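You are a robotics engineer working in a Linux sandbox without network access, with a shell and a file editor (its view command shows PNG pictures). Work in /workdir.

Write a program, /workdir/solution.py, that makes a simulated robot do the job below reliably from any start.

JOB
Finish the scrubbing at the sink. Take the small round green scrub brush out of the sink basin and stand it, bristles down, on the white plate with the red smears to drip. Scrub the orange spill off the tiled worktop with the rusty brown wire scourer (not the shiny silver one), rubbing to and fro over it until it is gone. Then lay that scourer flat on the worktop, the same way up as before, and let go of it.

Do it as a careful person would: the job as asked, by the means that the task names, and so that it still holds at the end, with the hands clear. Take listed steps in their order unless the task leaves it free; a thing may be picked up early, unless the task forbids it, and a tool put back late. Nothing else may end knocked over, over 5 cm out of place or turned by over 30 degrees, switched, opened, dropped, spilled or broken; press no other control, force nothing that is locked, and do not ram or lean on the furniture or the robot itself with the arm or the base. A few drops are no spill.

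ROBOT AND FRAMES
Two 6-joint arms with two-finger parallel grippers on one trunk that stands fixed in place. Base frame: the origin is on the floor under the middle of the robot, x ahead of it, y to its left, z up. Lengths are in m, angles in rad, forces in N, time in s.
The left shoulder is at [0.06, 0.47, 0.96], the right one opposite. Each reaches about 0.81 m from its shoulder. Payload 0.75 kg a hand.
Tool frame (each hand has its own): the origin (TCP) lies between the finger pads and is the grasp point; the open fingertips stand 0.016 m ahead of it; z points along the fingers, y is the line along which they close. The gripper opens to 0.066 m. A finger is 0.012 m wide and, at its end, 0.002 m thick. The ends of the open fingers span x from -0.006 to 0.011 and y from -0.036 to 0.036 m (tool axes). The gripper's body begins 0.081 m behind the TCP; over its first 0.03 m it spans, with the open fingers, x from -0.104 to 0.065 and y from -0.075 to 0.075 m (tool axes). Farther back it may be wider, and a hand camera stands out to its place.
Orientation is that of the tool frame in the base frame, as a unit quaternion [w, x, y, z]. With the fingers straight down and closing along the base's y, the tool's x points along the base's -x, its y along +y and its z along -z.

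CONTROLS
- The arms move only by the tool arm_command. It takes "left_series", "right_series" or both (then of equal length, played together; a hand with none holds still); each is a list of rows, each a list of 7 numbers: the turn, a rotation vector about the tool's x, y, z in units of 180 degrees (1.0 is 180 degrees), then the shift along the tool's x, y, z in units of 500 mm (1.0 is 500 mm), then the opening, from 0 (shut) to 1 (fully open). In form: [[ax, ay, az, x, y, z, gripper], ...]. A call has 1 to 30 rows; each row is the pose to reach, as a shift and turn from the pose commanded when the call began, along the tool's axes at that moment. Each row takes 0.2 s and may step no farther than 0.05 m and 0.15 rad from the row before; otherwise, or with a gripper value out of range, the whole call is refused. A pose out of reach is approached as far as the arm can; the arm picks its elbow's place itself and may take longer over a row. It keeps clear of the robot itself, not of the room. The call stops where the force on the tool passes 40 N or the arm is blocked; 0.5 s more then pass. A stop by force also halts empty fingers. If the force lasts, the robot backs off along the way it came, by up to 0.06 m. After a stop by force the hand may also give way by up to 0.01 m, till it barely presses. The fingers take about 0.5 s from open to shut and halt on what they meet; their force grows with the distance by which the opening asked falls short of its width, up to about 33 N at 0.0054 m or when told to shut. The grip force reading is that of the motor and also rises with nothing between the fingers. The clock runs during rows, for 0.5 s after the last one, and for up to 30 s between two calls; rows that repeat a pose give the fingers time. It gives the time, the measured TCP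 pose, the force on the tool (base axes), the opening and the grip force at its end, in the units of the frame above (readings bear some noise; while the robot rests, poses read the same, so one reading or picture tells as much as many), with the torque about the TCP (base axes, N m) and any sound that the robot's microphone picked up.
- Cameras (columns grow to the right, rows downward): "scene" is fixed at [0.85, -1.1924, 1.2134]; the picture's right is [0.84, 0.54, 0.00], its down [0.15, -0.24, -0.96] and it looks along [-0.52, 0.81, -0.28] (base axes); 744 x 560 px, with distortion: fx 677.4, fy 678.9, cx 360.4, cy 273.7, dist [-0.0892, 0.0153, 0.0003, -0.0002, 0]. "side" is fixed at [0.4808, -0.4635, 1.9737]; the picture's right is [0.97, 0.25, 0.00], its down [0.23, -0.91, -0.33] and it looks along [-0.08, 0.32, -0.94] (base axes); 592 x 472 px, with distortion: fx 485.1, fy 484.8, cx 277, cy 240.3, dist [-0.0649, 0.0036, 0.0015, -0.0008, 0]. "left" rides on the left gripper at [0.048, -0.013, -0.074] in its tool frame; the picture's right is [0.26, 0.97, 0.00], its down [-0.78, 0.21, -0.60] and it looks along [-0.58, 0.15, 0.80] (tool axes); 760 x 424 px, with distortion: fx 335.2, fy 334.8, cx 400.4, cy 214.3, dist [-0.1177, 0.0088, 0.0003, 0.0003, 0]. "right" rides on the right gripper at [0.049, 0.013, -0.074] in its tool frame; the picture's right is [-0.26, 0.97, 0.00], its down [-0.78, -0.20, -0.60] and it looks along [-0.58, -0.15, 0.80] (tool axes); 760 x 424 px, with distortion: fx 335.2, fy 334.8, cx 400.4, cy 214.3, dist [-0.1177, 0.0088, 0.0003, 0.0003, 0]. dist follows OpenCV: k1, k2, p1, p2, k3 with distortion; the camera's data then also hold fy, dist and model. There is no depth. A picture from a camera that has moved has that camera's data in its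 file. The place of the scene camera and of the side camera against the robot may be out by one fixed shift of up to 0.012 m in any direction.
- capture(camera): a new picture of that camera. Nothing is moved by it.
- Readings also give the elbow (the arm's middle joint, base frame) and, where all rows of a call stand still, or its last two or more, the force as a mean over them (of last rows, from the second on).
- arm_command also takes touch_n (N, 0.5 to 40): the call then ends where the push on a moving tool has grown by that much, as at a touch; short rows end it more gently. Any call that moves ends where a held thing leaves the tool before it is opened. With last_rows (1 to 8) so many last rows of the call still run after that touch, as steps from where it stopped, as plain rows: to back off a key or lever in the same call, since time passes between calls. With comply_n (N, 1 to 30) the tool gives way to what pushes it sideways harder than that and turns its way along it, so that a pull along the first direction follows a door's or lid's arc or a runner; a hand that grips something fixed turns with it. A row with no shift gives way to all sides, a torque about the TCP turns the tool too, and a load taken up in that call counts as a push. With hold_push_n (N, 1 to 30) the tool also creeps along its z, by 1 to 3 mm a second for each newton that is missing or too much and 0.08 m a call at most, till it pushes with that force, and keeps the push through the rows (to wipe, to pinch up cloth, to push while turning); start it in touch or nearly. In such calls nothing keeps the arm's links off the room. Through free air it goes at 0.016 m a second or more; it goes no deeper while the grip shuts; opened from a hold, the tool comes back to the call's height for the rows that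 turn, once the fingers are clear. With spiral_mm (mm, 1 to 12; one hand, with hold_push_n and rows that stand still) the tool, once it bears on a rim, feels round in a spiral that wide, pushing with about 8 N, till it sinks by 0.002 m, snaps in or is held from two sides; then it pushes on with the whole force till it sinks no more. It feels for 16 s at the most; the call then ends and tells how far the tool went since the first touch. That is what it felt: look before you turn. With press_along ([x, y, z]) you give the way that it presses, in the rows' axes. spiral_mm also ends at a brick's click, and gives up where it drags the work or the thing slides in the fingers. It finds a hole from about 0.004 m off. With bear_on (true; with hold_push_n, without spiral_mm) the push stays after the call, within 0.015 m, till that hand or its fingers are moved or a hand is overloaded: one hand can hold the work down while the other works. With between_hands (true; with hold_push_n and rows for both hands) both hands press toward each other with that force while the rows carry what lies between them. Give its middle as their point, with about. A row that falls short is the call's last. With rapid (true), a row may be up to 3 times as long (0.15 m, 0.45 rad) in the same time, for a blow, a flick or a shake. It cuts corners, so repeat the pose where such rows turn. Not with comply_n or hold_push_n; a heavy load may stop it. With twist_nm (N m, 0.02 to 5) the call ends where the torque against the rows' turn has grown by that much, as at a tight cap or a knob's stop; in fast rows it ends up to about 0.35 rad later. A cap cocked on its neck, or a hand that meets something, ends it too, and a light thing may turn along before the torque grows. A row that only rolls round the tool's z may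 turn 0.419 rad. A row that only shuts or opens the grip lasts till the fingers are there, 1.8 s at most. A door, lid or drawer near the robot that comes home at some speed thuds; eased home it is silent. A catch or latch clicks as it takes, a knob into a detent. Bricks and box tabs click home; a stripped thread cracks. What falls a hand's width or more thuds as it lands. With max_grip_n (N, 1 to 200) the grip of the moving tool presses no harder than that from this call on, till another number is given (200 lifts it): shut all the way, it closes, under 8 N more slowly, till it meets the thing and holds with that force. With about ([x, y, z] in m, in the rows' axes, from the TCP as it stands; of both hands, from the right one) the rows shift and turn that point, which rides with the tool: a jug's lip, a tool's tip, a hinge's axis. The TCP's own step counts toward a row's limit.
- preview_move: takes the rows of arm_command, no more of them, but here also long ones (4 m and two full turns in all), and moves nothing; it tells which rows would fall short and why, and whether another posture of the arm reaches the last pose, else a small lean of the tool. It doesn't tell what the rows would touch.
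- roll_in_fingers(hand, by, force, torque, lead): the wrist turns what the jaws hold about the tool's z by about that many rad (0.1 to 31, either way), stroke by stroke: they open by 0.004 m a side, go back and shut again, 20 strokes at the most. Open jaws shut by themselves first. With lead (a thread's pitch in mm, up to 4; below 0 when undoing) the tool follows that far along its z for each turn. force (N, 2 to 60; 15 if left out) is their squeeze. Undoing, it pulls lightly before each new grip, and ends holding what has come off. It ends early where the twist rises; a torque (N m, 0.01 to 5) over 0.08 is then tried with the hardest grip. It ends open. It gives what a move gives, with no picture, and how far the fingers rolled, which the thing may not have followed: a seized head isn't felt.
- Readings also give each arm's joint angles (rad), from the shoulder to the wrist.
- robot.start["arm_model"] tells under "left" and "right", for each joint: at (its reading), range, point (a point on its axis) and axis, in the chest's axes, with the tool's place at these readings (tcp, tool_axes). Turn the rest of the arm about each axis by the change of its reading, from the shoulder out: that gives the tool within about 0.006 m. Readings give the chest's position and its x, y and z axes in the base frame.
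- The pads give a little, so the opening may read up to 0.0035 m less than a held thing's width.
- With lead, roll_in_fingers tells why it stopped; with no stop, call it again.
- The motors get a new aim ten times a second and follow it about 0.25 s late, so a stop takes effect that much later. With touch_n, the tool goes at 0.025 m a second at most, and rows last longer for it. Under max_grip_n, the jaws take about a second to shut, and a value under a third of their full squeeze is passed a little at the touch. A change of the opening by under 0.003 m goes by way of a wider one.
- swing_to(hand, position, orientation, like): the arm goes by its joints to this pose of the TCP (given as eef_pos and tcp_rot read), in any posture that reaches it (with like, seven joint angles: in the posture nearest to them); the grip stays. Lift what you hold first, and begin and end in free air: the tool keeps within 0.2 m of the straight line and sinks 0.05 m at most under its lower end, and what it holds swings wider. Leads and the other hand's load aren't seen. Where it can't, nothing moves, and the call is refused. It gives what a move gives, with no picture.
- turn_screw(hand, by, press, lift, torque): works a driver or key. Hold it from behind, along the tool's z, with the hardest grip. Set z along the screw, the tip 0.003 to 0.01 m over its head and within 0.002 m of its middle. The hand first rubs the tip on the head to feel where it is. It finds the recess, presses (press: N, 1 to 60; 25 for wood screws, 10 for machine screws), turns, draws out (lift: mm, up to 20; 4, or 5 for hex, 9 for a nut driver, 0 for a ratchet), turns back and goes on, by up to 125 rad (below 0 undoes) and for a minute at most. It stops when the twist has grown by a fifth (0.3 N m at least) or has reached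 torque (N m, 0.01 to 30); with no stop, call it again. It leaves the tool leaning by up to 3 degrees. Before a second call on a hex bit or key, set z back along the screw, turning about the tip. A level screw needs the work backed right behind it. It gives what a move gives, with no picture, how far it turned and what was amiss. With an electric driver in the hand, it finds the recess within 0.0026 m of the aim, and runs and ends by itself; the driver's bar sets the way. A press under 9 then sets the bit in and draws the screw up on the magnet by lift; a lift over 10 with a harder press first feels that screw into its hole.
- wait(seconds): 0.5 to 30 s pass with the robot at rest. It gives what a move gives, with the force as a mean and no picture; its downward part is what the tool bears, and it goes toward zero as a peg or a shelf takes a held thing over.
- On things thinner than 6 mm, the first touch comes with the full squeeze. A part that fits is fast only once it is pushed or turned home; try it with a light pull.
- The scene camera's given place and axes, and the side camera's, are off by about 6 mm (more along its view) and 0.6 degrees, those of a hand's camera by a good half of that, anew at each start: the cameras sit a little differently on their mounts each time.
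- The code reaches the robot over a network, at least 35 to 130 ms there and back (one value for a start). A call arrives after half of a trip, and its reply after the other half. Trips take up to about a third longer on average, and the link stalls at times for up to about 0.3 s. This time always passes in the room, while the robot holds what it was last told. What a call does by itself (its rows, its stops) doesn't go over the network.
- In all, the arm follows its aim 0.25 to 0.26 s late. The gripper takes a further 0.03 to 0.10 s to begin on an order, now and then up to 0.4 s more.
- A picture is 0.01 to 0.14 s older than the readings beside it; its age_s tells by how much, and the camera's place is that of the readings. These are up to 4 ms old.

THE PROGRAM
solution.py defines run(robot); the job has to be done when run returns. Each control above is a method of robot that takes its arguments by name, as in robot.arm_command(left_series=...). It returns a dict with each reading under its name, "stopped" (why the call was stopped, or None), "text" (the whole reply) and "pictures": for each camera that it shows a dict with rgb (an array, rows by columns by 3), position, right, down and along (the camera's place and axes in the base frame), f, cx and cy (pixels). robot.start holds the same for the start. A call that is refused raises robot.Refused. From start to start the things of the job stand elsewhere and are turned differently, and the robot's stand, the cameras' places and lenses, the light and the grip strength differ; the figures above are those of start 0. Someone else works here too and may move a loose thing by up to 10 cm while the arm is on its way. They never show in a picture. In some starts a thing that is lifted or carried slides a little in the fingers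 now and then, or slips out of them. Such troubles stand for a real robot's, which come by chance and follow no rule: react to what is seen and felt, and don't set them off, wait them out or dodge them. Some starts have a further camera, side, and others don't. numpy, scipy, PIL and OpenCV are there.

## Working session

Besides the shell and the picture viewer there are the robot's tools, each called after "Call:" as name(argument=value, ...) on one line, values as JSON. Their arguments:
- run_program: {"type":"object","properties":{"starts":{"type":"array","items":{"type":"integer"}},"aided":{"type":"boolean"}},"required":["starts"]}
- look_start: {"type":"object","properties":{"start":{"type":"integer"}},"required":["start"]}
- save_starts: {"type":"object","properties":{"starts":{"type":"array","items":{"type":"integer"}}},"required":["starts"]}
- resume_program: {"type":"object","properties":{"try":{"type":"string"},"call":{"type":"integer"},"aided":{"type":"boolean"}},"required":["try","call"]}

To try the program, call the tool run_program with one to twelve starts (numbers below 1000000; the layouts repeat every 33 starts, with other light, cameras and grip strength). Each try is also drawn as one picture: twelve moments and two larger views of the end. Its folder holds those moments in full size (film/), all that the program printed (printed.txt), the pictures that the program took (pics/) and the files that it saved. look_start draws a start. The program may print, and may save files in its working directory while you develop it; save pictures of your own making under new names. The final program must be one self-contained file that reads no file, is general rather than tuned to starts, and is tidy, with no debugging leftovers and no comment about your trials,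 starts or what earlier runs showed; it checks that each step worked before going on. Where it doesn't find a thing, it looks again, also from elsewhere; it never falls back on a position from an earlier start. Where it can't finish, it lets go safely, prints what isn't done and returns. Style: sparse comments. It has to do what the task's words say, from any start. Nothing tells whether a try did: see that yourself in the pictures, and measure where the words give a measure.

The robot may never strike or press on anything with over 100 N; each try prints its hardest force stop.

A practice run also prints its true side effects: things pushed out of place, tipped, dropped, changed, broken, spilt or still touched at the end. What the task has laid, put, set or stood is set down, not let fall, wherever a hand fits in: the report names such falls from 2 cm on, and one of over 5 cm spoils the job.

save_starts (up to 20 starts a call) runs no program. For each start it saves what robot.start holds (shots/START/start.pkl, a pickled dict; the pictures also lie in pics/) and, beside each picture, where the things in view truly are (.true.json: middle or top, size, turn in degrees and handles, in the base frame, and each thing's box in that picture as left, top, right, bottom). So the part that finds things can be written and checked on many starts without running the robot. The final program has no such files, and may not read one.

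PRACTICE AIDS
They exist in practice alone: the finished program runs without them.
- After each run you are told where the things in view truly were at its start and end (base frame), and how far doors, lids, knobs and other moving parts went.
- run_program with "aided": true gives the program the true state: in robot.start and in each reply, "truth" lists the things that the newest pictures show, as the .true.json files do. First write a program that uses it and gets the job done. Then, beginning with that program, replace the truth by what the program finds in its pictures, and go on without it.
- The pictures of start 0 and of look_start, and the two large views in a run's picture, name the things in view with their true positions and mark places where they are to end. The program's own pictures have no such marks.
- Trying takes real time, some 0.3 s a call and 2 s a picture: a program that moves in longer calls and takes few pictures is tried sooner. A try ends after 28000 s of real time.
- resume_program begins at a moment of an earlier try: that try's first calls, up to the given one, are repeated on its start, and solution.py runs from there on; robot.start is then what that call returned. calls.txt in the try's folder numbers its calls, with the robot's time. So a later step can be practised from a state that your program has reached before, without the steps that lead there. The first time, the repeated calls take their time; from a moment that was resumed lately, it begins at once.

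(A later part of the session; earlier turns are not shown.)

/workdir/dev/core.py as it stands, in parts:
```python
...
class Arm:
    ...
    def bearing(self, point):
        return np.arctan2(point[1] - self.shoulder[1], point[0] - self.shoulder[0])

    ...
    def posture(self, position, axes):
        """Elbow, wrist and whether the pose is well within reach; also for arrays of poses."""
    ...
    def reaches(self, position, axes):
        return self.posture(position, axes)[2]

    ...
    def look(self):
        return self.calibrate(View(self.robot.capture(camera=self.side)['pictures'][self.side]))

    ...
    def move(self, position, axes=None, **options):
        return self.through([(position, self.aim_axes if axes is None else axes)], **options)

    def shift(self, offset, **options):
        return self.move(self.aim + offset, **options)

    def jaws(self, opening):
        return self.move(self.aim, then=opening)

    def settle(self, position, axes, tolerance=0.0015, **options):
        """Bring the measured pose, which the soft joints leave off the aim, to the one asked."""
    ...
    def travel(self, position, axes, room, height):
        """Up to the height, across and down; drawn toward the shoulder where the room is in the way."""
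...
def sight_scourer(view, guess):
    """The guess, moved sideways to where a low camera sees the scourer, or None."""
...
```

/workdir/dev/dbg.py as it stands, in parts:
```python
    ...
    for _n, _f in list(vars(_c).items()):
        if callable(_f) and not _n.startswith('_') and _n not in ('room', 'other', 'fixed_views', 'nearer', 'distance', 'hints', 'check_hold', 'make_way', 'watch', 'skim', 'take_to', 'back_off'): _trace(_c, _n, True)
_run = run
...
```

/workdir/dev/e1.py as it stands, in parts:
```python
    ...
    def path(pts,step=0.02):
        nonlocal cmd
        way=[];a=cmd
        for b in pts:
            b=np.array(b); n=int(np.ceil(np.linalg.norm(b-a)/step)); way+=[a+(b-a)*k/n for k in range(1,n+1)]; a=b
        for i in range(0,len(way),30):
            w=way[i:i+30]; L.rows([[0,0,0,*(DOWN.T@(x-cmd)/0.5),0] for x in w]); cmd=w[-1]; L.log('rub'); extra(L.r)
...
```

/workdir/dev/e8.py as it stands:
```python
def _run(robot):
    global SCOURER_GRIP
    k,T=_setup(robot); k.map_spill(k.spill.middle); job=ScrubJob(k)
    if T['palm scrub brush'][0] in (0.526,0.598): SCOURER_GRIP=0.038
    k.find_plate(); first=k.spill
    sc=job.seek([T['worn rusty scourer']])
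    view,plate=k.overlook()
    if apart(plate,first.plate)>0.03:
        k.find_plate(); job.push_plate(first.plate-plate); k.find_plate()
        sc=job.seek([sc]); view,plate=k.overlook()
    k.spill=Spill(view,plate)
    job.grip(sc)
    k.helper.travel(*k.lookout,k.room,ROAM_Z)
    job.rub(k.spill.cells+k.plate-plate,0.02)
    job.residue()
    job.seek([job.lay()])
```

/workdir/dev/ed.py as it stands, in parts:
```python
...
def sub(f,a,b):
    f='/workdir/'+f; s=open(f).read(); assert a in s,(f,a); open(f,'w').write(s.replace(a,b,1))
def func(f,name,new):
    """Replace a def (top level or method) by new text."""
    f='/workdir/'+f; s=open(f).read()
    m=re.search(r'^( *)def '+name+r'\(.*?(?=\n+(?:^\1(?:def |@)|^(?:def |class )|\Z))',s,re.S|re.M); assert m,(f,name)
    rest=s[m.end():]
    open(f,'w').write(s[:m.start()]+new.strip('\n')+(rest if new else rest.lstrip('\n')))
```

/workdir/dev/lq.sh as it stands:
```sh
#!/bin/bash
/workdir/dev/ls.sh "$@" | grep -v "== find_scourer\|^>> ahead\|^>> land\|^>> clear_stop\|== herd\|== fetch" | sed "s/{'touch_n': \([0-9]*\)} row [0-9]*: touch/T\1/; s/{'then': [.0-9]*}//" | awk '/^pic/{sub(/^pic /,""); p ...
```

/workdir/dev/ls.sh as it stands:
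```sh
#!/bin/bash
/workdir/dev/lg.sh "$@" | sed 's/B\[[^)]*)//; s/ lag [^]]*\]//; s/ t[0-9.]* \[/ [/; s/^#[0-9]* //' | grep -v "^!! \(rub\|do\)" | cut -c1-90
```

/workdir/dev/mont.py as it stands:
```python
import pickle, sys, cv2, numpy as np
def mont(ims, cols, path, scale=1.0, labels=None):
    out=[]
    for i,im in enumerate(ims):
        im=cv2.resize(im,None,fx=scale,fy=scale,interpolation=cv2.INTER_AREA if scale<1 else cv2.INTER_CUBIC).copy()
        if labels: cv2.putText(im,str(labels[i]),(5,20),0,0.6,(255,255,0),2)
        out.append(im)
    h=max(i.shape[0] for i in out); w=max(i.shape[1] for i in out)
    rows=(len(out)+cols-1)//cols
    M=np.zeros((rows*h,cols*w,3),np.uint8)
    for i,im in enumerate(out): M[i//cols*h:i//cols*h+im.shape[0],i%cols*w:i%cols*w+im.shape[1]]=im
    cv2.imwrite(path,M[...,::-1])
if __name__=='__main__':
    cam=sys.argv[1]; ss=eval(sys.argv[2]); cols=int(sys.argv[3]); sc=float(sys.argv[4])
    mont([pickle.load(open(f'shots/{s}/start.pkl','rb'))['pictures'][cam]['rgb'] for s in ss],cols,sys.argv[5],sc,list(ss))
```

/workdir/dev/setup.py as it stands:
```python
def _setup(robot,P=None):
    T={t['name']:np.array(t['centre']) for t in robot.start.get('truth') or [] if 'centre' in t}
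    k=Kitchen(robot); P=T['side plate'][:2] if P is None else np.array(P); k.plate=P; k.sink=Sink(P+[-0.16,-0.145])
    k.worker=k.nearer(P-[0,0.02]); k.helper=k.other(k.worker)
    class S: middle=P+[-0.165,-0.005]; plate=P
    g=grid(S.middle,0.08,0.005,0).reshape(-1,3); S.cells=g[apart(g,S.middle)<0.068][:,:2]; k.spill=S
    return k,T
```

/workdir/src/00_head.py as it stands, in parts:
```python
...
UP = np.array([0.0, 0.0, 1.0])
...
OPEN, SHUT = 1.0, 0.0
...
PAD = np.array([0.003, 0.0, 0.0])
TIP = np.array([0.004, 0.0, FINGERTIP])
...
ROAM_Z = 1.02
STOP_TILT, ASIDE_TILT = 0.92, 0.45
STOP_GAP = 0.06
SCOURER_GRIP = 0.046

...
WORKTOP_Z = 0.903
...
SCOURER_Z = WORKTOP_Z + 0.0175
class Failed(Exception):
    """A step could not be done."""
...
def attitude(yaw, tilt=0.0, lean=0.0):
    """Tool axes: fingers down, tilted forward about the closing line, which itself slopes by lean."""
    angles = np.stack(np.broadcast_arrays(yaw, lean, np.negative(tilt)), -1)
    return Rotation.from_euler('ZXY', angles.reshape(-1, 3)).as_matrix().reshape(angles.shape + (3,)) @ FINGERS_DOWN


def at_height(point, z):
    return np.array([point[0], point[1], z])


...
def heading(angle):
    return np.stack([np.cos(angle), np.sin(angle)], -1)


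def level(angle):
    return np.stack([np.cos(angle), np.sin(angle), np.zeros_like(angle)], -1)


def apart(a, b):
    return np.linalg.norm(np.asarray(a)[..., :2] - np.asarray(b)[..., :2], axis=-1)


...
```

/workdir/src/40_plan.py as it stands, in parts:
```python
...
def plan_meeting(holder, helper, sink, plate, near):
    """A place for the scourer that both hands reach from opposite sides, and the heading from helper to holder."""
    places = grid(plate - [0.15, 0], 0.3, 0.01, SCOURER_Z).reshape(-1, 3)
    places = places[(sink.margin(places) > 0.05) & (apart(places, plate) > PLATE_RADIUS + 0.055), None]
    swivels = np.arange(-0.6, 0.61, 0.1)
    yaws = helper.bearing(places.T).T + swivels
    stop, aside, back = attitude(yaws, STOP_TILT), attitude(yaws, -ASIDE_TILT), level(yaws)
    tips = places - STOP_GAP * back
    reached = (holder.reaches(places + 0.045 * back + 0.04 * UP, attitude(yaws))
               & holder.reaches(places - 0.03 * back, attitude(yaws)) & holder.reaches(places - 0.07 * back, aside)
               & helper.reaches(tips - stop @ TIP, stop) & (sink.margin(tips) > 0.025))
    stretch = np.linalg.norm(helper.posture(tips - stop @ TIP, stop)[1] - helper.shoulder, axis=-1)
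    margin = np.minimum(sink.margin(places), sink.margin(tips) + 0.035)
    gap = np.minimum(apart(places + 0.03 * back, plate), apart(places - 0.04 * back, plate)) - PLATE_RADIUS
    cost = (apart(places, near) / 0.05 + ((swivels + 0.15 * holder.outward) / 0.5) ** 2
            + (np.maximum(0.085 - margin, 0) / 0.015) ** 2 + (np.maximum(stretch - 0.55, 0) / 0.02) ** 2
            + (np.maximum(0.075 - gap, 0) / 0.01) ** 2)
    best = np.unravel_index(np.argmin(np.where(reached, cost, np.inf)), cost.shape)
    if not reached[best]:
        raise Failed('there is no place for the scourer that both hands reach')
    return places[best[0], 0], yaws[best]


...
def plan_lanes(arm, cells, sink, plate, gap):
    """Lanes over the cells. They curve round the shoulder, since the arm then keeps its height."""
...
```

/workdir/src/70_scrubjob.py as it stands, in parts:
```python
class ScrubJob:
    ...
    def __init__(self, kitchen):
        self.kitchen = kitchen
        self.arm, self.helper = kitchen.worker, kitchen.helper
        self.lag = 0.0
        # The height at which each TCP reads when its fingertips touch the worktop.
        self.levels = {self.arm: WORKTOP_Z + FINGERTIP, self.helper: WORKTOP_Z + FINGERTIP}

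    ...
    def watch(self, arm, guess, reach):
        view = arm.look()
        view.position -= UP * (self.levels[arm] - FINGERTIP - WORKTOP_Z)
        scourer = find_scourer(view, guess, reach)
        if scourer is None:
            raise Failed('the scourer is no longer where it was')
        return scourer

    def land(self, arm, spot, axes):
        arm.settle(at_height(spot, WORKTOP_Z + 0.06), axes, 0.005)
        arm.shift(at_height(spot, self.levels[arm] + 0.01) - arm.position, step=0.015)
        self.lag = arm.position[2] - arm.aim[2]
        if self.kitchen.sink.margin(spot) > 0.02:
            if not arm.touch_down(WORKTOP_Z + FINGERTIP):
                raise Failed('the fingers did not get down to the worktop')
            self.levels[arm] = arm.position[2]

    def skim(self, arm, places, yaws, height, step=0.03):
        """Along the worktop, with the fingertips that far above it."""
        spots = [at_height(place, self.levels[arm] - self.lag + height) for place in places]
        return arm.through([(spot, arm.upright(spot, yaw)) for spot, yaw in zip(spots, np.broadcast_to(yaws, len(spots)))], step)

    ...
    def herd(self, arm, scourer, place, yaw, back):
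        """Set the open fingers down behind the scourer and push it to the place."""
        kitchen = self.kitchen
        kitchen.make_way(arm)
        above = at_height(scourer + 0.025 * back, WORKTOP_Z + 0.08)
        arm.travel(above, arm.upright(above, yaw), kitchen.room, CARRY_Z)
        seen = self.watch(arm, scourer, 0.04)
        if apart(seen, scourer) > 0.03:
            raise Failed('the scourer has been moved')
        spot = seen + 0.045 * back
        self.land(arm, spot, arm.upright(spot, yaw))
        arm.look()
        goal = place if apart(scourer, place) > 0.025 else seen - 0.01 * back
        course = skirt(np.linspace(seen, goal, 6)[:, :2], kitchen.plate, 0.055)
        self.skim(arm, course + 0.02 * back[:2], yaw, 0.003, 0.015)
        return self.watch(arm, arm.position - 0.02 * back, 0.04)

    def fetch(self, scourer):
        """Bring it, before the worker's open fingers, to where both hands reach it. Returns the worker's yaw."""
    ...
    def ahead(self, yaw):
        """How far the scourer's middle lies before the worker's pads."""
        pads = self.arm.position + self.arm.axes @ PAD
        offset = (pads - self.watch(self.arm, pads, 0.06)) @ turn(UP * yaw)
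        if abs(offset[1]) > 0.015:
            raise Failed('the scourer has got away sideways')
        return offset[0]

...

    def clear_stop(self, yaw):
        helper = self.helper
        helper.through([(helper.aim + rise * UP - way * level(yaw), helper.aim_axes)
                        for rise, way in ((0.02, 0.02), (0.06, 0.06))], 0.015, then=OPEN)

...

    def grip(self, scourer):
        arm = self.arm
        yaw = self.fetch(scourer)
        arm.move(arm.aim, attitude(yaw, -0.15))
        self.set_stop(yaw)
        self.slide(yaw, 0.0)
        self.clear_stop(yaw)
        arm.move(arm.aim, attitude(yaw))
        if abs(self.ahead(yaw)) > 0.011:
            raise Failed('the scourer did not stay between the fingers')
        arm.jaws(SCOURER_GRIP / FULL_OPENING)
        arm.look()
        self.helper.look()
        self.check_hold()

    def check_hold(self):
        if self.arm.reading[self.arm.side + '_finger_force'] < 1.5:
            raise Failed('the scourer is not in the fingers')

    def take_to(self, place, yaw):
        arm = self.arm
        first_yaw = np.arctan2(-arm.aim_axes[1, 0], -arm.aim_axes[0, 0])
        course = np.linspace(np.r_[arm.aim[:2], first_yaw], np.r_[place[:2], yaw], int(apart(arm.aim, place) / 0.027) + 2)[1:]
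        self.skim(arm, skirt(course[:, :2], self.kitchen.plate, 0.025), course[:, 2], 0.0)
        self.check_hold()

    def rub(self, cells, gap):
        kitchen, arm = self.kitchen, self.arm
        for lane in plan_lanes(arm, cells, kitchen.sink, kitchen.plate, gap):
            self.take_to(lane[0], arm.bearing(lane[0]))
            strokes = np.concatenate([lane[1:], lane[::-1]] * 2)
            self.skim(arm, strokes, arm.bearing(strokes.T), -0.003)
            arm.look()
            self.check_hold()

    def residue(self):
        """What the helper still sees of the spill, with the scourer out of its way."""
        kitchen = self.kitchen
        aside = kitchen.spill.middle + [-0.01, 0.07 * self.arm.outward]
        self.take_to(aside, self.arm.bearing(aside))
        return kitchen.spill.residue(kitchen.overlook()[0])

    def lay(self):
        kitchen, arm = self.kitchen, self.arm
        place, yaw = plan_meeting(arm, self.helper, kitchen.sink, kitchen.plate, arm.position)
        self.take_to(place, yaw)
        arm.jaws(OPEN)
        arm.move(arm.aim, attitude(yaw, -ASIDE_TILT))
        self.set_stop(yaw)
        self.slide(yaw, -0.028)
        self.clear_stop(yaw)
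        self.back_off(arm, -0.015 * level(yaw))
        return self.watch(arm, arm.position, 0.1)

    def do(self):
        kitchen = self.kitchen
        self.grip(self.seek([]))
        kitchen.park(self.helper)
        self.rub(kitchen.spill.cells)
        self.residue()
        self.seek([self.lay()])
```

```bash
cd /workdir; dev/lq.sh 026_start9 '>> slide' | grep -v "^r n"; dev/lq.sh 026_start15 '>> slide' | grep -v "^r n"; dev/lq.sh 026_start4 '>> slide' | grep -v "^r n"; dev/lq.sh 026_start32 '>> slide' | grep -v "^l n"
```

```text
>> slide 1.086 0 | left S[.35 .242 .922] A .021
l n4 [.3528 .2525 .9227] <y62 t-9 l-1> Fz .3 w .0659 .1 | left S[.341 .229 .922] A .02052
l n4 [.3442 .239 .922] <y62 t-9 l-1> Fz .3 w .0659 .0 | left S[.334 .218 .922] A .01689
l n3 [.3431 .2358 .9216] <y62 t-8 l-0> Fz 5.5 w .0659 .1 | left S[.334 .216 .922] A .01442
l n3 [.3398 .2275 .9214] <y62 t-7 l-0> Fz 7.0 w .0659 .1 | left S[.336 .216 .923] A .002305
l n2 [.3358 .2178 .9215] <y62 t-8 l0> Fz 4.6 w .0659 .1 | left S[.338 .216 .923] A -.01096 | right S[.338 .216 .923]
l n2 [.3317 .2129 .9197] <y62 t-0 l-0> Fz 1.3 w .0659 .0 | left S[.331 .208 .922] A -.008354
l n1 [.3307 .2115 .9196] <y62 t0 l0> Fz 3.1 w .0508 4.5 row 1: | left S[.33 .206 .923] | right S[.33 .206 .923]
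>> rub arr(2984 2) .02
l n18 [.3224 .1517 .9196] <y-50 t-0 l0> Fz 7.9 w .0464 4.8 
l n12 [.34 .1617 .92] <y-49 t1 l2> Fz 10.1 w .0459 .4 | left S[.34 .152 .922]

>> slide .9897 0 | left S[.416 .208 .92] A .01881
l n4 [.4212 .2175 .9204] <y57 t-8 l-1> Fz .8 w .066 .1 | left S[.408 .196 .92] A .01904
l n4 [.4129 .2059 .9203] <y57 t-8 l-1> Fz -5.7 w .066 .0 | left S[.402 .187 .92] A .01602
l n3 [.4069 .198 .9205] <y57 t-8 l-1> Fz -5.9 w .066 .0 | left S[.4 .184 .921] A .008664
l n2 [.4028 .1929 .9207] <y57 t-8 l-1> Fz -7.3 w .066 .0 | left S[.398 .184 .921] A .002691
l n2 [.4011 .1902 .9215] <y57 t-8 l-1> Fz -4.4 w .066 .0 | left S[.397 .182 .921] A .0007977 | right S[.397 .182 .921]
l n2 [.3973 .1848 .9253] <y57 t-0 l-1> Fz -3.9 w .066 .0 | left S[.388 .171 .923] A .006584
l n1 [.3979 .185 .9254] <y57 t0 l-1> Fz .9 w .0409 8.3 row 1: | left S[.388 .17 .923] | right S[.388 .169 .923]
>> rub arr(3067 2) .02
l n16 [.3721 .1739 .9182] <y-43 t1 l0> Fz 4.3 w .0394 8.9 
l n16 [.3727 .1767 .9185] <y-43 t1 l0> Fz .2 w .0394 8.8 | left S[.358 .187 .919]
l n1 [.3772 .1645 .9182] <y-45 t0 l0> Fz 8.7 w .0391 7.9 
l n16 [.3885 .171 .9192] <y-40 t1 l-1> Fz .4 w .0434 6.9 row 4: the held thing left the t | left S[.372 .179 .92]
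l n1 [.3895 .1482 .9181] <y-44 t0 l0> Fz 10.1 w .0387 9.8 
l n20 [.4302 .1875 .919] <y-38 t1 l1> Fz 1.1 w .0384 7.1 row 10: the held thing left the | left S[.411 .201 .92]
l n3 [.4105 .1428 .9184] <y-44 t1 l1> Fz 4.7 w .0378 4.3 
l n20 [.4242 .1492 .9188] <y-43 t2 l1> Fz 11.3 w .0369 .0 | left S[.396 .171 .921]

>> slide 1.018 0 | left S[.328 .258 .921] A .02115
l n4 [.3332 .2646 .9231] <y58 t-8 l-1> Fz 4.1 w .0659 .0 | left S[.321 .245 .921] A .02069
l n4 [.3245 .2519 .9229] <y58 t-8 l-1> Fz 2.7 w .0659 .0 | left S[.314 .234 .921] A .01835
l n3 [.3172 .2418 .9205] <y59 t-8 l-1> Fz 7.1 w .0659 .0 | left S[.311 .231 .92] A .008531
l n2 [.3169 .2414 .9205] <y58 t-7 l-1> Fz 3.8 w .0659 .1 | left S[.312 .232 .92] A .00556
l n2 [.3104 .2314 .9205] <y59 t-8 l-0> Fz .1 w .0659 .0 | left S[.312 .231 .921] A -.007064 | right S[.312 .231 .921]
l n2 [.3083 .2288 .9204] <y59 t0 l-0> Fz -2.4 w .0659 .1 | left S[.307 .224 .922] A -.004141
l n1 [.3089 .2284 .9204] <y59 t0 l-0> Fz .2 w .0407 10.0 | left S[.307 .223 .923] | right S[.307 .223 .923]
>> rub arr(3102 2) .02
l n17 [.314 .2247 .9191] <y-42 t-0 l0> Fz 8.0 w .0405 9.7 
l n16 [.3561 .2683 .92] <y-34 t1 l-0> Fz 2.8 w .0384 10.9 row 7: the held thing left the | left S[.351 .273 .923]
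l n3 [.3559 .2679 .92] <y-33 t1 l-0> Fz 1.4 w .0421 8.6 row 2: the held thing left the to
l n17 [.3547 .2385 .9199] <y-40 t1 l1> Fz .1 w .0423 8.7 row 10: the held thing left the | left S[.35 .244 .924]
l n2 [.3412 .2029 .9193] <y-45 t0 l1> Fz 4.7 w .0399 7.6 
l n20 [.3774 .2352 .9202] <y-35 t1 l-1> Fz .0 w .0388 8.7 row 15: the held thing left the | left S[.371 .24 .925]
l n3 [.3506 .1826 .9192] <y-45 t0 l0> Fz 3.9 w .0388 8.7 
l n20 [.3599 .1888 .9203] <y-41 t1 l-2> Fz .6 w .042 9.0 row 4: the held thing left the t | left S[.354 .195 .926]
l n2 [.3565 .1637 .9192] <y-45 t0 l0> Fz 3.9 w .04 9.6 
l n20 [.3937 .1972 .9195] <y-40 t1 l1> Fz 1.4 w .0392 9.5 row 11: the held thing left the | left S[.387 .204 .926]
l n3 [.3756 .155 .9195] <y-46 t0 l1> Fz 4.5 w .0396 7.5 
l n16 [.4011 .1766 .92] <y-42 t1 l2> Fz 2.7 w .0412 7.5 row 9: the held thing left the to | left S[.394 .184 .927]
l n2 [.3887 .142 .9194] <y-46 t0 l1> Fz -1.2 w .0396 7.6 
l n12 [.3983 .1459 .9195] <y-45 t1 l1> Fz 8.4 w .0393 4.2 | left S[.391 .155 .928]
l n1 [.4042 .1313 .9193] <y-45 t0 l0> Fz -.5 w .04 7.1 
l n12 [.423 .146 .9197] <y-43 t1 l1> Fz 1.6 w .0434 6.7 row 12: the held thing left the t | left S[.415 .154 .928]
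>> residue
l n6 [.3869 .2702 .9201] <y-31 t1 l-1> Fz .7 w .0395 7.3 
>> overlook
 == locate ([.5577 .2173] .7167)
 == residue arr(376 2)
>> lay
 == plan_meeting ([.3293 .262 .9205] 1.018)
l n15 [.33 .26 .9199] <y58 t-0 l-1> Fz -.4 w .0396 7.6 
l n1 [.3308 .2593 .9203] <y59 t-1 l-1> Fz 2.1 w .0652 .1 
l n5 [.331 .2591 .9219] <y58 t-26 l-2> Fz 7.3 w .0657 .1 
>> set_stop 1.018 | left S[.326 .253 .93] A -.004992
 == sight_scourer [.3487 .2496 .9205]
>> slide 1.018 -.028 | left S[.326 .253 .93] A .003101
l n5 [.3223 .2434 .922] <y59 t-26 l-2> Fz -2.7 w .0658 .6 | left S[.317 .237 .93] A -.005569
l n4 [.3145 .2288 .9237] <y59 t-26 l-2> Fz -2.7 w .0658 .2 | left S[.312 .227 .932] A .001968
l n5 [.3042 .2109 .9238] <y59 t-26 l-3> Fz -.6 w .0657 .1 | left S[.316 .229 .93] A -.02769 | right S[.316 .229 .93]
l n7 [.2894 .2003 .9909] <y59 t-26 l-2> Fz -9.6 w .0657 .4 | left S[.298 .213 .991]
 == lay [.2893 .2584 .9205]
>> seek ([.2893 .2584 .9205])
l n19 [.222 .2882 1.1259] <y-42 t-3 l-0> Fz -9.3 w .0657 .4 | left S[.233 .282 1.131]
l n6 [.3556 .396 1.127] <y-10 t-4 l-1> Fz -10.7 w .0657 .2 | left S[.368 .395 1.132]

>> slide -.7241 0 | right S[.326 .012 .922] A .02428
r n5 [.3347 .0023 .9319] <y-42 t-8 l-1> Fz -2.4 w .066 .1 | right S[.314 .021 .919] A .02177
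r n4 [.3224 .0115 .9274] <y-42 t-8 l-2> Fz -1.7 w .066 .0 | right S[.303 .03 .919] A .02008
r n4 [.3155 .0207 .9267] <y-42 t-7 l-1> Fz -.6 w .0658 .1 | right S[.298 .037 .919] A .01773
r n3 [.3105 .0266 .9264] <y-43 t-7 l-1> Fz 1.6 w .066 .1 | right S[.296 .04 .919] A .01185
r n2 [.304 .0332 .9249] <y-43 t-7 l-1> Fz 1.1 w .066 .0 | right S[.297 .038 .921] A -.004807 | left S[.297 .038 .921]
r n2 [.2967 .0383 .9239] <y-42 t1 l-1> Fz -2.7 w .066 .1 | right S[.289 .047 .924] A -.001199
r n1 [.2936 .0397 .9234] <y-42 t1 l-1> Fz 11.1 w .0502 3.6 row | right S[.286 .049 .924] | left S[.286 .049 .924]
>> rub arr(2988 2) .02
r n18 [.3254 -.109 .9426] <y53 t1 l0> Fz .4 w .0468 6.4 
r n16 [.3268 -.1117 .939] <y53 t1 l0> Fz -3.4 w .0468 5.9 | right S[.323 -.113 .94]
r n1 [.324 -.0912 .944] <y55 t1 l0> Fz -3.9 w .0465 5.7 
r n20 [.3259 -.09 .9398] <y55 t1 l0> Fz .3 w .0465 5.7 | right S[.322 -.091 .941]
r n1 [.3306 -.0738 .9424] <y56 t1 l0> Fz -4.8 w .0465 5.7 
r n20 [.3324 -.0734 .939] <y56 t1 l0> Fz -2.8 w .0465 5.4 | right S[.328 -.074 .941]
r n1 [.3395 -.0587 .9421] <y56 t1 l0> Fz -4.7 w .0465 5.9 
r n20 [.3415 -.0575 .9407] <y56 t0 l0> Fz -1.0 w .0465 5.6 | right S[.337 -.059 .942]
r n1 [.3504 -.0435 .9432] <y56 t1 l0> Fz -5.3 w .0465 5.4 
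r n20 [.3532 -.0423 .9387] <y55 t0 l0> Fz -.7 w .0465 5.4 | right S[.349 -.043 .939]
r n1 [.3612 -.0304 .9437] <y56 t0 l0> Fz -5.1 w .0465 5.5 
r n16 [.3638 -.0279 .9403] <y56 t1 l0> Fz -5.5 w .0465 4.7 | right S[.359 -.029 .941]
r n1 [.3734 -.0132 .9434] <y56 t1 l0> Fz -6.4 w .0465 5.2 
r n12 [.3747 -.0124 .9401] <y55 t1 l0> Fz -3.8 w .0465 5.7 | right S[.369 -.013 .94]
r n1 [.3855 -.0009 .9442] <y55 t5 l0> Fz -5.0 w .0465 5.5 
r n12 [.3884 -.0015 .9387] <y55 t5 l0> Fz -6.7 w .0465 5.2 | right S[.383 -.002 .939]
>> residue
r n6 [.3822 -.1445 .9409] <y45 t0 l1> Fz 1.4 w .0465 4.8 
>> overlook
 == locate ([.5513 -.0704] .5333)
 == residue arr(2257 2)
>> lay
 == plan_meeting ([.3516 -.0425 .9205] -.7537)
r n15 [.3509 -.0452 .9438] <y-43 t-0 l0> Fz -3.9 w .0465 5.3 
r n1 [.351 -.045 .9439] <y-43 t-0 l0> Fz -3.0 w .066 .0 
r n5 [.3521 -.0417 .9442] <y-43 t-26 l1> Fz .9 w .066 .0 
>> set_stop -.7537 | right S[.344 -.036 .942] A .01906
 == sight_scourer [.3555 -.0029 .9205]
>> slide -.7537 -.028 | right S[.343 -.036 .942] A .007999
r n5 [.3372 -.028 .9429] <y-43 t-26 l1> Fz 1.8 w .066 .0 | right S[.329 -.023 .94] A .01372
r n5 [.3238 -.0138 .9335] <y-43 t-26 l1> Fz 6.0 w .066 .0 | right S[.315 -.008 .932] A .001376
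r n5 [.3106 -.0029 .9276] <y-43 t-26 l1> Fz 4.3 w .0658 .0 | right S[.307 .0 .93] A -.002547
r n5 [.3044 .0053 .9277] <y-44 t-25 l0> Fz 4.4 w .0658 .1 | right S[.308 .002 .931] A -.01573
r n2 [.2974 .0118 .9276] <y-45 t-25 l1> Fz 5.7 w .066 .1 | right S[.306 .005 .932] A -.02284
r n2 [.2941 .0159 .9273] <y-44 t-26 l1> Fz 1.8 w .0658 .1 | right S[.305 .007 .933]
!! ahead the scourer is no longer where it was
!! slide the scourer is no longer where it was
!! lay the scourer is no longer where it was
```

```bash
cd /workdir/dev; python3 - <<'E'
from common import *
ims=[];l=[]
def add(f,box=(130,0,630,424)):
    x0,y0,x1,y1=box; ims.append(np.ascontiguousarray((255*(cv2.imread(f)[y0:y1,x0:x1,::-1]/255)**0.7).astype(np.uint8))); l.append(f.split('start')[1].split('/')[0]+':'+os.path.basename(f)[:5])
for f in sorted(glob.glob('/workdir/runs/026_start4/pics/*left.png'))[-17:-1]: add(f)
for f in sorted(glob.glob('/workdir/runs/026_start4/pics/*right.png'))[-5:]: add(f)
for f in sorted(glob.glob('/workdir/runs/026_start32/pics/*right.png'))[-3:]: add(f)
mont(ims,6,'m1.jpg',0.6,l)
E
cd ..; grep -A9 ">> land right" runs/026_start32/log.txt | cut -c1-150; grep -A7 ">> land left" runs/026_start4/log.txt | cut -c1-150
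```

```text
>> land right [0.3731, -0.0319, 0.9205] <y-41 t-0 l0>
#28 r n3 t48.9 [0.372, -0.0305, 0.9551] <y-42 t0 l-0> lag [1.7, 2.2, -18.4] F [19.5, 28.2, 4.4] w 0.066 0.0  
#29 r n1 t49.8 [0.3719, -0.0326, 0.9606] <y-41 t0 l-0> lag [0.4, 1.6, -20.8] F [14.3, 20.5, 2.1] w 0.066 0.0  
#30 r n3 t51.0 [0.374, -0.0325, 0.9339] <y-41 t-0 l0> lag [1.3, 1.0, -15.9] F [15.7, 21.5, 4.0] w 0.066 0.1  
#31 r n22 t53.0 [0.3736, -0.0329, 0.9222] <y-41 t-0 l1> lag [0.9, 0.6, 38.2] F [-1.1, -1.5, -0.1] w 0.0658 0.0 {'touch_n': 5} stopped in row 7 (right 
#32 r n13 t54.1 [0.3736, -0.0329, 0.9222] <y-41 t-0 l1> lag [0.9, 0.5, 38.2] F [-3.7, -5.2, -1.9] w 0.066 0.1 {'touch_n': 5} stopped in row 3 (right h
#33 pic right ('palm scrub', [0.649, -0.415, 0.723], 32.0) ('worn rusty', [0.34, 0.002, 0.921], None)
#34 r n8 t56.3 [0.3488, -0.0094, 0.9446] <y-41 t1 l-1> lag [1.9, -0.7, 3.5] F [-15.4, -24.6, -6.5] w 0.066 0.3  
#35 pic right ('palm scrub', [0.649, -0.415, 0.723], 32.0) ('worn rusty', [0.329, 0.01, 0.922], None)
   == find_scourer [0.33, 0.0058, 0.9205]
>> land left [0.4508, 0.4361, 0.9205] <y58 t-0 l0>
#14 l n3 t28.6 [0.4512, 0.4361, 0.9626] <y59 t-0 l-1> lag [1.4, -2.0, 5.4] F [2.6, -1.0, 5.9] w 0.0659 0.1  
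#15 l n3 t29.8 [0.4507, 0.4365, 0.9292] <y59 t0 l-0> lag [1.3, -1.6, 5.6] F [1.4, -1.0, 5.8] w 0.0659 0.1  
#16 l n14 t31.6 [0.4514, 0.4369, 0.9195] <y59 t0 l-0> lag [2.0, -1.2, 35.5] F [-0.9, -1.2, -1.3] w 0.0655 0.2 {'touch_n': 5} stopped in row 6 (left ha
#17 l n12 t33.0 [0.4505, 0.438, 0.9194] <y59 t0 l0> lag [1.1, -0.1, 35.4] F [-3.1, -0.1, -1.7] w 0.0659 0.0 {'touch_n': 5} stopped in row 4 (left hand
#18 pic left ('palm scrub', [0.526, -0.195, 0.723], -39.0) ('worn rusty', [0.429, 0.398, 0.92], -95.0)
#19 l n17 t37.2 [0.3417, 0.2795, 0.9212] <y58 t0 l-1> lag [2.0, 0.4, 4.4] F [13.1, -7.4, -0.6] w 0.0659 0.1  
#20 pic left ('palm scrub', [0.526, -0.195, 0.723], -39.0) ('worn rusty', [0.33, 0.26, 0.921], None)
```

View /workdir/dev/m1.jpg

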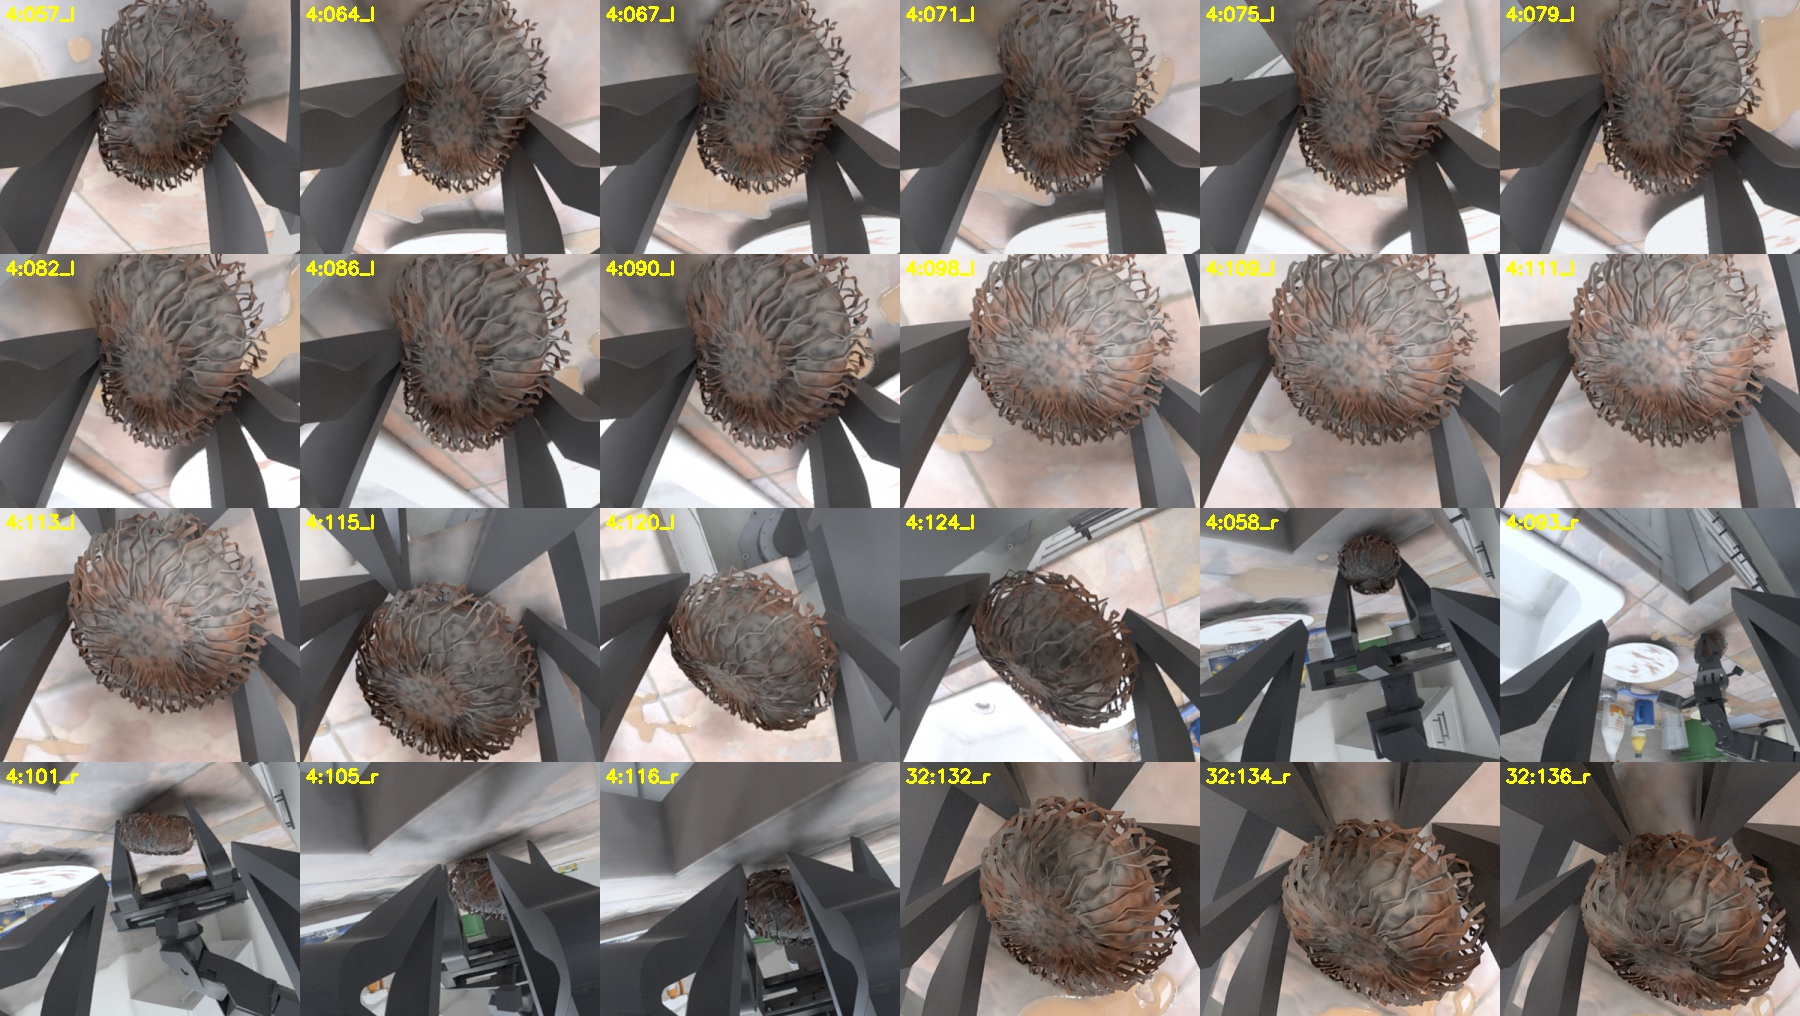

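```bash
cd /workdir/dev; cat > /tmp/e.py <<'E'
from ed import *
S='src/70_scrubjob.py'; P='src/40_plan.py'
sub('src/00_head.py','STOP_TILT, ASIDE_TILT = 0.92, 0.45\nSTOP_GAP = 0.06\nSCOURER_GRIP = 0.046','STOP_TILT, ASIDE_TILT = 0.95, 0.45\nSTOP_GAP = 0.055\nGRIP_LEVEL = 0.0055')
sub(P,'''    tips = places - STOP_GAP * back
''','''    tips, gripped = places - STOP_GAP * back, places - 0.03 * back
''')
sub(P,'''               & holder.reaches(places - 0.03 * back, attitude(yaws)) & holder.reaches(places - 0.07 * back, aside)
               & helper.reaches(tips - stop @ TIP, stop) & (sink.margin(tips) > 0.025))
    stretch = np.linalg.norm(helper.posture(tips - stop @ TIP, stop)[1] - helper.shoulder, axis=-1)
    margin = np.minimum(sink.margin(places), sink.margin(tips) + 0.035)
''','''               & holder.reaches(gripped, attitude(yaws)) & holder.reaches(gripped - 0.06 * aside[..., 2], aside)
               & helper.reaches(tips - stop @ TIP, stop) & helper.reaches(gripped - stop @ TIP, stop))
    stretch = np.linalg.norm(helper.posture(gripped - stop @ TIP, stop)[1] - helper.shoulder, axis=-1)
    margin = np.minimum(sink.margin(places), sink.margin(gripped))
''')
sub(P,"(np.maximum(0.085 - margin, 0) / 0.015) ** 2","(np.maximum(0.08 - margin, 0) / 0.01) ** 2")
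sub(S,'''        self.lag = arm.position[2] - arm.aim[2]
''','')
sub(S,'self.lag = 0.0\n','self.lag = 0.005\n        self.meeting = None\n')
sub(S,"course + 0.02 * back[:2], yaw, 0.003, 0.015)","course + 0.025 * back[:2], yaw, GRIP_LEVEL, 0.015)")
sub(S,"else seen - 0.01 * back","else seen - 0.005 * back")
sub(S,'''        arm.look()
        goal = place''','''        goal = place''')
func(S,'set_stop','''
    def lower_tips(self, place, height):
        """Bring the helper's fingertips down on the place from above."""
        helper, axes = self.helper, self.helper.aim_axes
        position = at_height(place, WORKTOP_Z + height) - axes @ TIP
        helper.move(position + 0.025 * UP, then=0.33)
        helper.settle(position + 0.02 * UP, axes, 0.005)
        for _ in range(3):
            if helper.position[2] > position[2] + 0.002:
                helper.shift((position - helper.position) * UP, step=0.01)

    def set_stop(self, yaw):
        """Hold the helper's fingertips just beyond the scourer, aimed by its own camera."""
        helper, axes, back = self.helper, attitude(yaw, STOP_TILT), level(yaw)
        guess = at_height(self.arm.position + self.arm.axes @ PAD - self.ahead(yaw) * back, SCOURER_Z)
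        helper.travel(guess - (STOP_GAP + 0.03) * back + 0.035 * UP - axes @ TIP, axes, self.kitchen.room, ROAM_Z)
        scourer = sight_scourer(helper.look(), guess)
        if scourer is None:
            raise Failed('the helping hand does not see the scourer')
        self.lower_tips(scourer - STOP_GAP * back, 0.016)
''')
func(S,'clear_stop','''
    def hover(self):
        """Bring the worker's fingertips to the height at which they grip."""
        for _ in range(6):
            rise = self.levels[self.arm] + GRIP_LEVEL - self.arm.position[2]
            if abs(rise) < 0.0017:
                return
            self.arm.shift(0.8 * rise * UP)
''')
func(S,'slide','''
    def slide(self, yaw):
        """Drive the open fingers along the stopped scourer up to its middle."""
        arm, start = self.arm, self.arm.aim
        while (left := self.ahead(yaw)) > 0:
            if apart(arm.aim, start) > 0.09:
                raise Failed('the scourer was not stopped')
            if left > 0.017:
                self.hover()
            arm.shift(-np.clip(0.8 * left + 0.003, 0.005, 0.02) * level(yaw), step=0.005)
''')
func(S,'grip','''
    def grip(self, scourer):
        arm, helper = self.arm, self.helper
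        yaw = self.fetch(scourer)
        self.hover()
        self.set_stop(yaw)
        self.slide(yaw)
        helper.look()
        self.meeting = arm.position, helper.position + helper.axes @ TIP, yaw
        helper.shift(0.04 * UP - 0.05 * level(yaw), step=0.015, then=OPEN)
        if not -0.012 < self.ahead(yaw) < 0.007:
            raise Failed('the scourer did not stay between the fingers')
        arm.jaws(SHUT)
        arm.look()
        helper.look()
        self.check_hold()
''')
func(S,'check_hold','''
    def check_hold(self):
        if self.arm.width < 0.012:
            raise Failed('the scourer is not in the fingers')
''')
sub(S,"course[:, 2], 0.0)","course[:, 2], 0.003)")
func(S,'rub','''
    def rub(self, cells, gap):
        kitchen, arm = self.kitchen, self.arm
        for lane in plan_lanes(arm, cells, kitchen.sink, kitchen.plate, gap):
            yaw = arm.bearing(lane[0])
            if apart(arm.aim, arm.shoulder) > apart(lane[0], arm.shoulder) - 0.005:
                self.take_to(lane[0] - 0.012 * heading(yaw), yaw)
            self.take_to(lane[0], yaw)
            strokes = np.concatenate([lane[1:], lane[::-1]] * 2)
            self.skim(arm, strokes, arm.bearing(strokes.T), 0.0)
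            arm.look()
            self.check_hold()
            self.lag += np.clip(arm.position[2] - self.levels[arm] - 0.003, -0.001, 0.004)
''')
func(S,'lay','''
    def lay(self):
        """Where it was gripped, the helper holds it down while the opened fingers draw off it."""
        arm, helper = self.arm, self.helper
        place, stop, yaw = self.meeting
        self.take_to(place, yaw)
        arm.jaws(OPEN)
        aside, axes = attitude(yaw, -ASIDE_TILT), attitude(yaw, STOP_TILT)
        arm.move(arm.aim, aside)
        arm.look()
        top = at_height(stop + arm.position - place + 0.028 * level(yaw), WORKTOP_Z + 0.07)
        helper.travel(top - 0.05 * level(yaw) - axes @ TIP, axes, self.kitchen.room, ROAM_Z)
        helper.look()
        helper.jaws(0.33)
        self.lower_tips(top, 0.029)
        arm.look()
        arm.shift(-0.08 * aside[:, 2], step=0.012)
        arm.look()
        arm.shift(-0.05 * aside[:, 2])
        helper.shift(0.05 * UP - 0.02 * level(yaw), step=0.012)
        arm.look()
        helper.shift(0.03 * UP - 0.06 * level(yaw), then=OPEN)
        return place
''')
sub('dev/e8.py',"    global SCOURER_GRIP\n","")
sub('dev/e8.py',"    if T['palm scrub brush'][0] in (0.526,0.598): SCOURER_GRIP=0.038\n","")
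E
PYTHONPATH=. python3 /tmp/e.py; sed -i "s/'take_to', 'back_off')/'take_to', 'back_off', 'hover')/" dbg.py; ./build.sh dev/dbg.py dev/setup.py dev/e8.py
```

```text
(no output)
```

Call:
run_program(starts=[9,32,4,1], aided=true)

```text
start 9: the program ran to its end; ended at 51 s after 40 calls; force stops 0; side effects: old scourer is still touched; picture: runs/027_start9/film.png
truly, at the start (base frame, m): palm scrub brush middle [0.501, -0.174, 0.723], turned 27.0 degrees; side plate middle [0.55, 0.12, 0.913], turned -90.0 degrees; worn rusty scourer middle [0.382, 0.295, 0.92], turned 27.0 degrees; cereal bowl middle [0.6, 0.5, 0.937], turned -90.0 degrees; dish brush middle [0.685, 0.275, 0.923], turned -86.0 degrees; top drawer middle [0.552, 0.32, 0.767], slid to 0.0 (shut 0.0, open 0.64); mug middle [0.785, 0.33, 0.95], turned -120.0 degrees; tumbler middle [0.76, 0.46, 0.949], turned -90.0 degrees; steel scourer middle [0.78, 0.17, 0.92], turned -90.0 degrees
truly, at the end (base frame, m): palm scrub brush middle [0.501, -0.174, 0.723], turned 27.0 degrees; side plate middle [0.55, 0.12, 0.913], turned -90.0 degrees; worn rusty scourer middle [0.339, 0.192, 0.926]; tiled worktop top [0.62, 0.77, 0.903], turned -90.0 degrees; top drawer middle [0.552, 0.32, 0.767], slid to 0.0 (shut 0.0, open 0.64); dish brush middle [0.685, 0.275, 0.923], turned -86.0 degrees; cereal bowl middle [0.6, 0.5, 0.937], turned -90.0 degrees; second drawer middle [0.552, 0.32, 0.614], slid to 0.0 (shut 0.0, open 0.64); steel scourer middle [0.78, 0.17, 0.92], turned -90.0 degrees
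truly, parts that move: top drawer slides from 0 (shut) to 640 (open) mm: 0 at the start, 0 to 0 on the way, 0 at the end; cream cleanser flip lid turns from 0 (shut) to 150 (open) degrees: -0 at the start, -0 to -0 on the way, -0 at the end; second drawer slides from 0 (shut) to 640 (open) mm: 0 at the start, 0 to 0 on the way, 0 at the end

real 108 s; failures: ['the scourer did not stay between the fingers']

start 32: the program ran to its end; ended at 71 s after 48 calls; force stops 0; side effects: old scourer is still touched; picture: runs/027_start32/film.png
truly, at the start (base frame, m): palm scrub brush middle [0.649, -0.415, 0.723], turned 32.0 degrees; side plate middle [0.55, -0.08, 0.913], turned -90.0 degrees; worn rusty scourer middle [0.393, 0.157, 0.92], turned 139.0 degrees; tiled worktop top [0.62, 0.57, 0.903], turned -90.0 degrees; top drawer middle [0.552, 0.12, 0.767], slid to 0.0 (shut 0.0, open 0.64); cereal bowl middle [0.6, 0.3, 0.937], turned -90.0 degrees; dish brush middle [0.685, 0.075, 0.923], turned -86.0 degrees
truly, at the end (base frame, m): palm scrub brush middle [0.649, -0.415, 0.723], turned 32.0 degrees; side plate middle [0.55, -0.08, 0.913], turned -90.0 degrees; worn rusty scourer middle [0.317, 0.016, 0.921]; top drawer middle [0.552, 0.12, 0.767], slid to 0.0 (shut 0.0, open 0.64); dish brush middle [0.685, 0.075, 0.923], turned -86.0 degrees; cereal bowl middle [0.6, 0.3, 0.937], turned -90.0 degrees
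truly, parts that move: top drawer slides from 0 (shut) to 640 (open) mm: 0 at the start, 0 to 0 on the way, 0 at the end

real 145 s; failures: ['the scourer did not stay between the fingers']

start 4: the program ran to its end; ended at 56 s after 39 calls; force stops 0; side effects: old scourer is still touched; picture: runs/027_start4/film.png
truly, at the start (base frame, m): palm scrub brush middle [0.526, -0.195, 0.723], turned -39.0 degrees; side plate middle [0.55, 0.22, 0.913], turned -90.0 degrees; worn rusty scourer middle [0.429, 0.398, 0.92], turned -95.0 degrees; cereal bowl middle [0.6, 0.6, 0.937], turned -90.0 degrees; dish brush middle [0.685, 0.375, 0.923], turned -86.0 degrees; top drawer middle [0.552, 0.42, 0.767], slid to 0.0 (shut 0.0, open 0.64)
truly, at the end (base frame, m): palm scrub brush middle [0.526, -0.195, 0.723], turned -39.0 degrees; side plate middle [0.55, 0.22, 0.913], turned -90.0 degrees; worn rusty scourer middle [0.316, 0.227, 0.921]; tiled worktop top [0.62, 0.87, 0.903], turned -90.0 degrees; top drawer middle [0.552, 0.42, 0.767], slid to 0.0 (shut 0.0, open 0.64); dish brush middle [0.685, 0.375, 0.923], turned -86.0 degrees; second drawer middle [0.552, 0.42, 0.614], slid to 0.0 (shut 0.0, open 0.64)
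truly, parts that move: top drawer slides from 0 (shut) to 640 (open) mm: 0 at the start, 0 to 0 on the way, 0 at the end; cream cleanser flip lid turns from 0 (shut) to 150 (open) degrees: -0 at the start, -0 to -0 on the way, -0 at the end; second drawer slides from 0 (shut) to 640 (open) mm: 0 at the start, 0 to 0 on the way, 0 at the end

real 118 s; failures: ['the scourer did not stay between the fingers']

start 1: the program ran to its end; ended at 51 s after 36 calls; force stops 0; side effects: old scourer is still touched; picture: runs/027_start1/film.png
truly, at the start (base frame, m): palm scrub brush middle [0.659, -0.24, 0.723], turned 67.0 degrees; side plate middle [0.55, 0.12, 0.913], turned -90.0 degrees; worn rusty scourer middle [0.476, 0.303, 0.92], turned 50.0 degrees; tiled worktop top [0.62, 0.77, 0.903], turned -90.0 degrees; dish brush middle [0.685, 0.275, 0.923], turned -86.0 degrees; top drawer middle [0.552, 0.32, 0.767], slid to 0.0 (shut 0.0, open 0.64)
truly, at the end (base frame, m): palm scrub brush middle [0.659, -0.24, 0.723], turned 67.0 degrees; side plate middle [0.55, 0.12, 0.913], turned -90.0 degrees; worn rusty scourer middle [0.364, 0.178, 0.92]; tiled worktop top [0.62, 0.77, 0.903], turned -90.0 degrees; top drawer middle [0.552, 0.32, 0.767], slid to 0.0 (shut 0.0, open 0.64); dish brush middle [0.685, 0.275, 0.923], turned -86.0 degrees; second drawer middle [0.552, 0.32, 0.614], slid to 0.0 (shut 0.0, open 0.64); cereal bowl middle [0.6, 0.5, 0.937], turned -90.0 degrees; steel scourer middle [0.78, 0.17, 0.92], turned -90.0 degrees; mug middle [0.785, 0.33, 0.95], turned -120.0 degrees
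truly, parts that move: top drawer slides from 0 (shut) to 640 (open) mm: 0 at the start, 0 to 0 on the way, 0 at the end; cream cleanser flip lid turns from 0 (shut) to 150 (open) degrees: -0 at the start, -0 to -0 on the way, -0 at the end; second drawer slides from 0 (shut) to 640 (open) mm: 0 at the start, 0 to 0 on the way, 0 at the end

real 102 s; failures: ['the scourer did not stay between the fingers']
```

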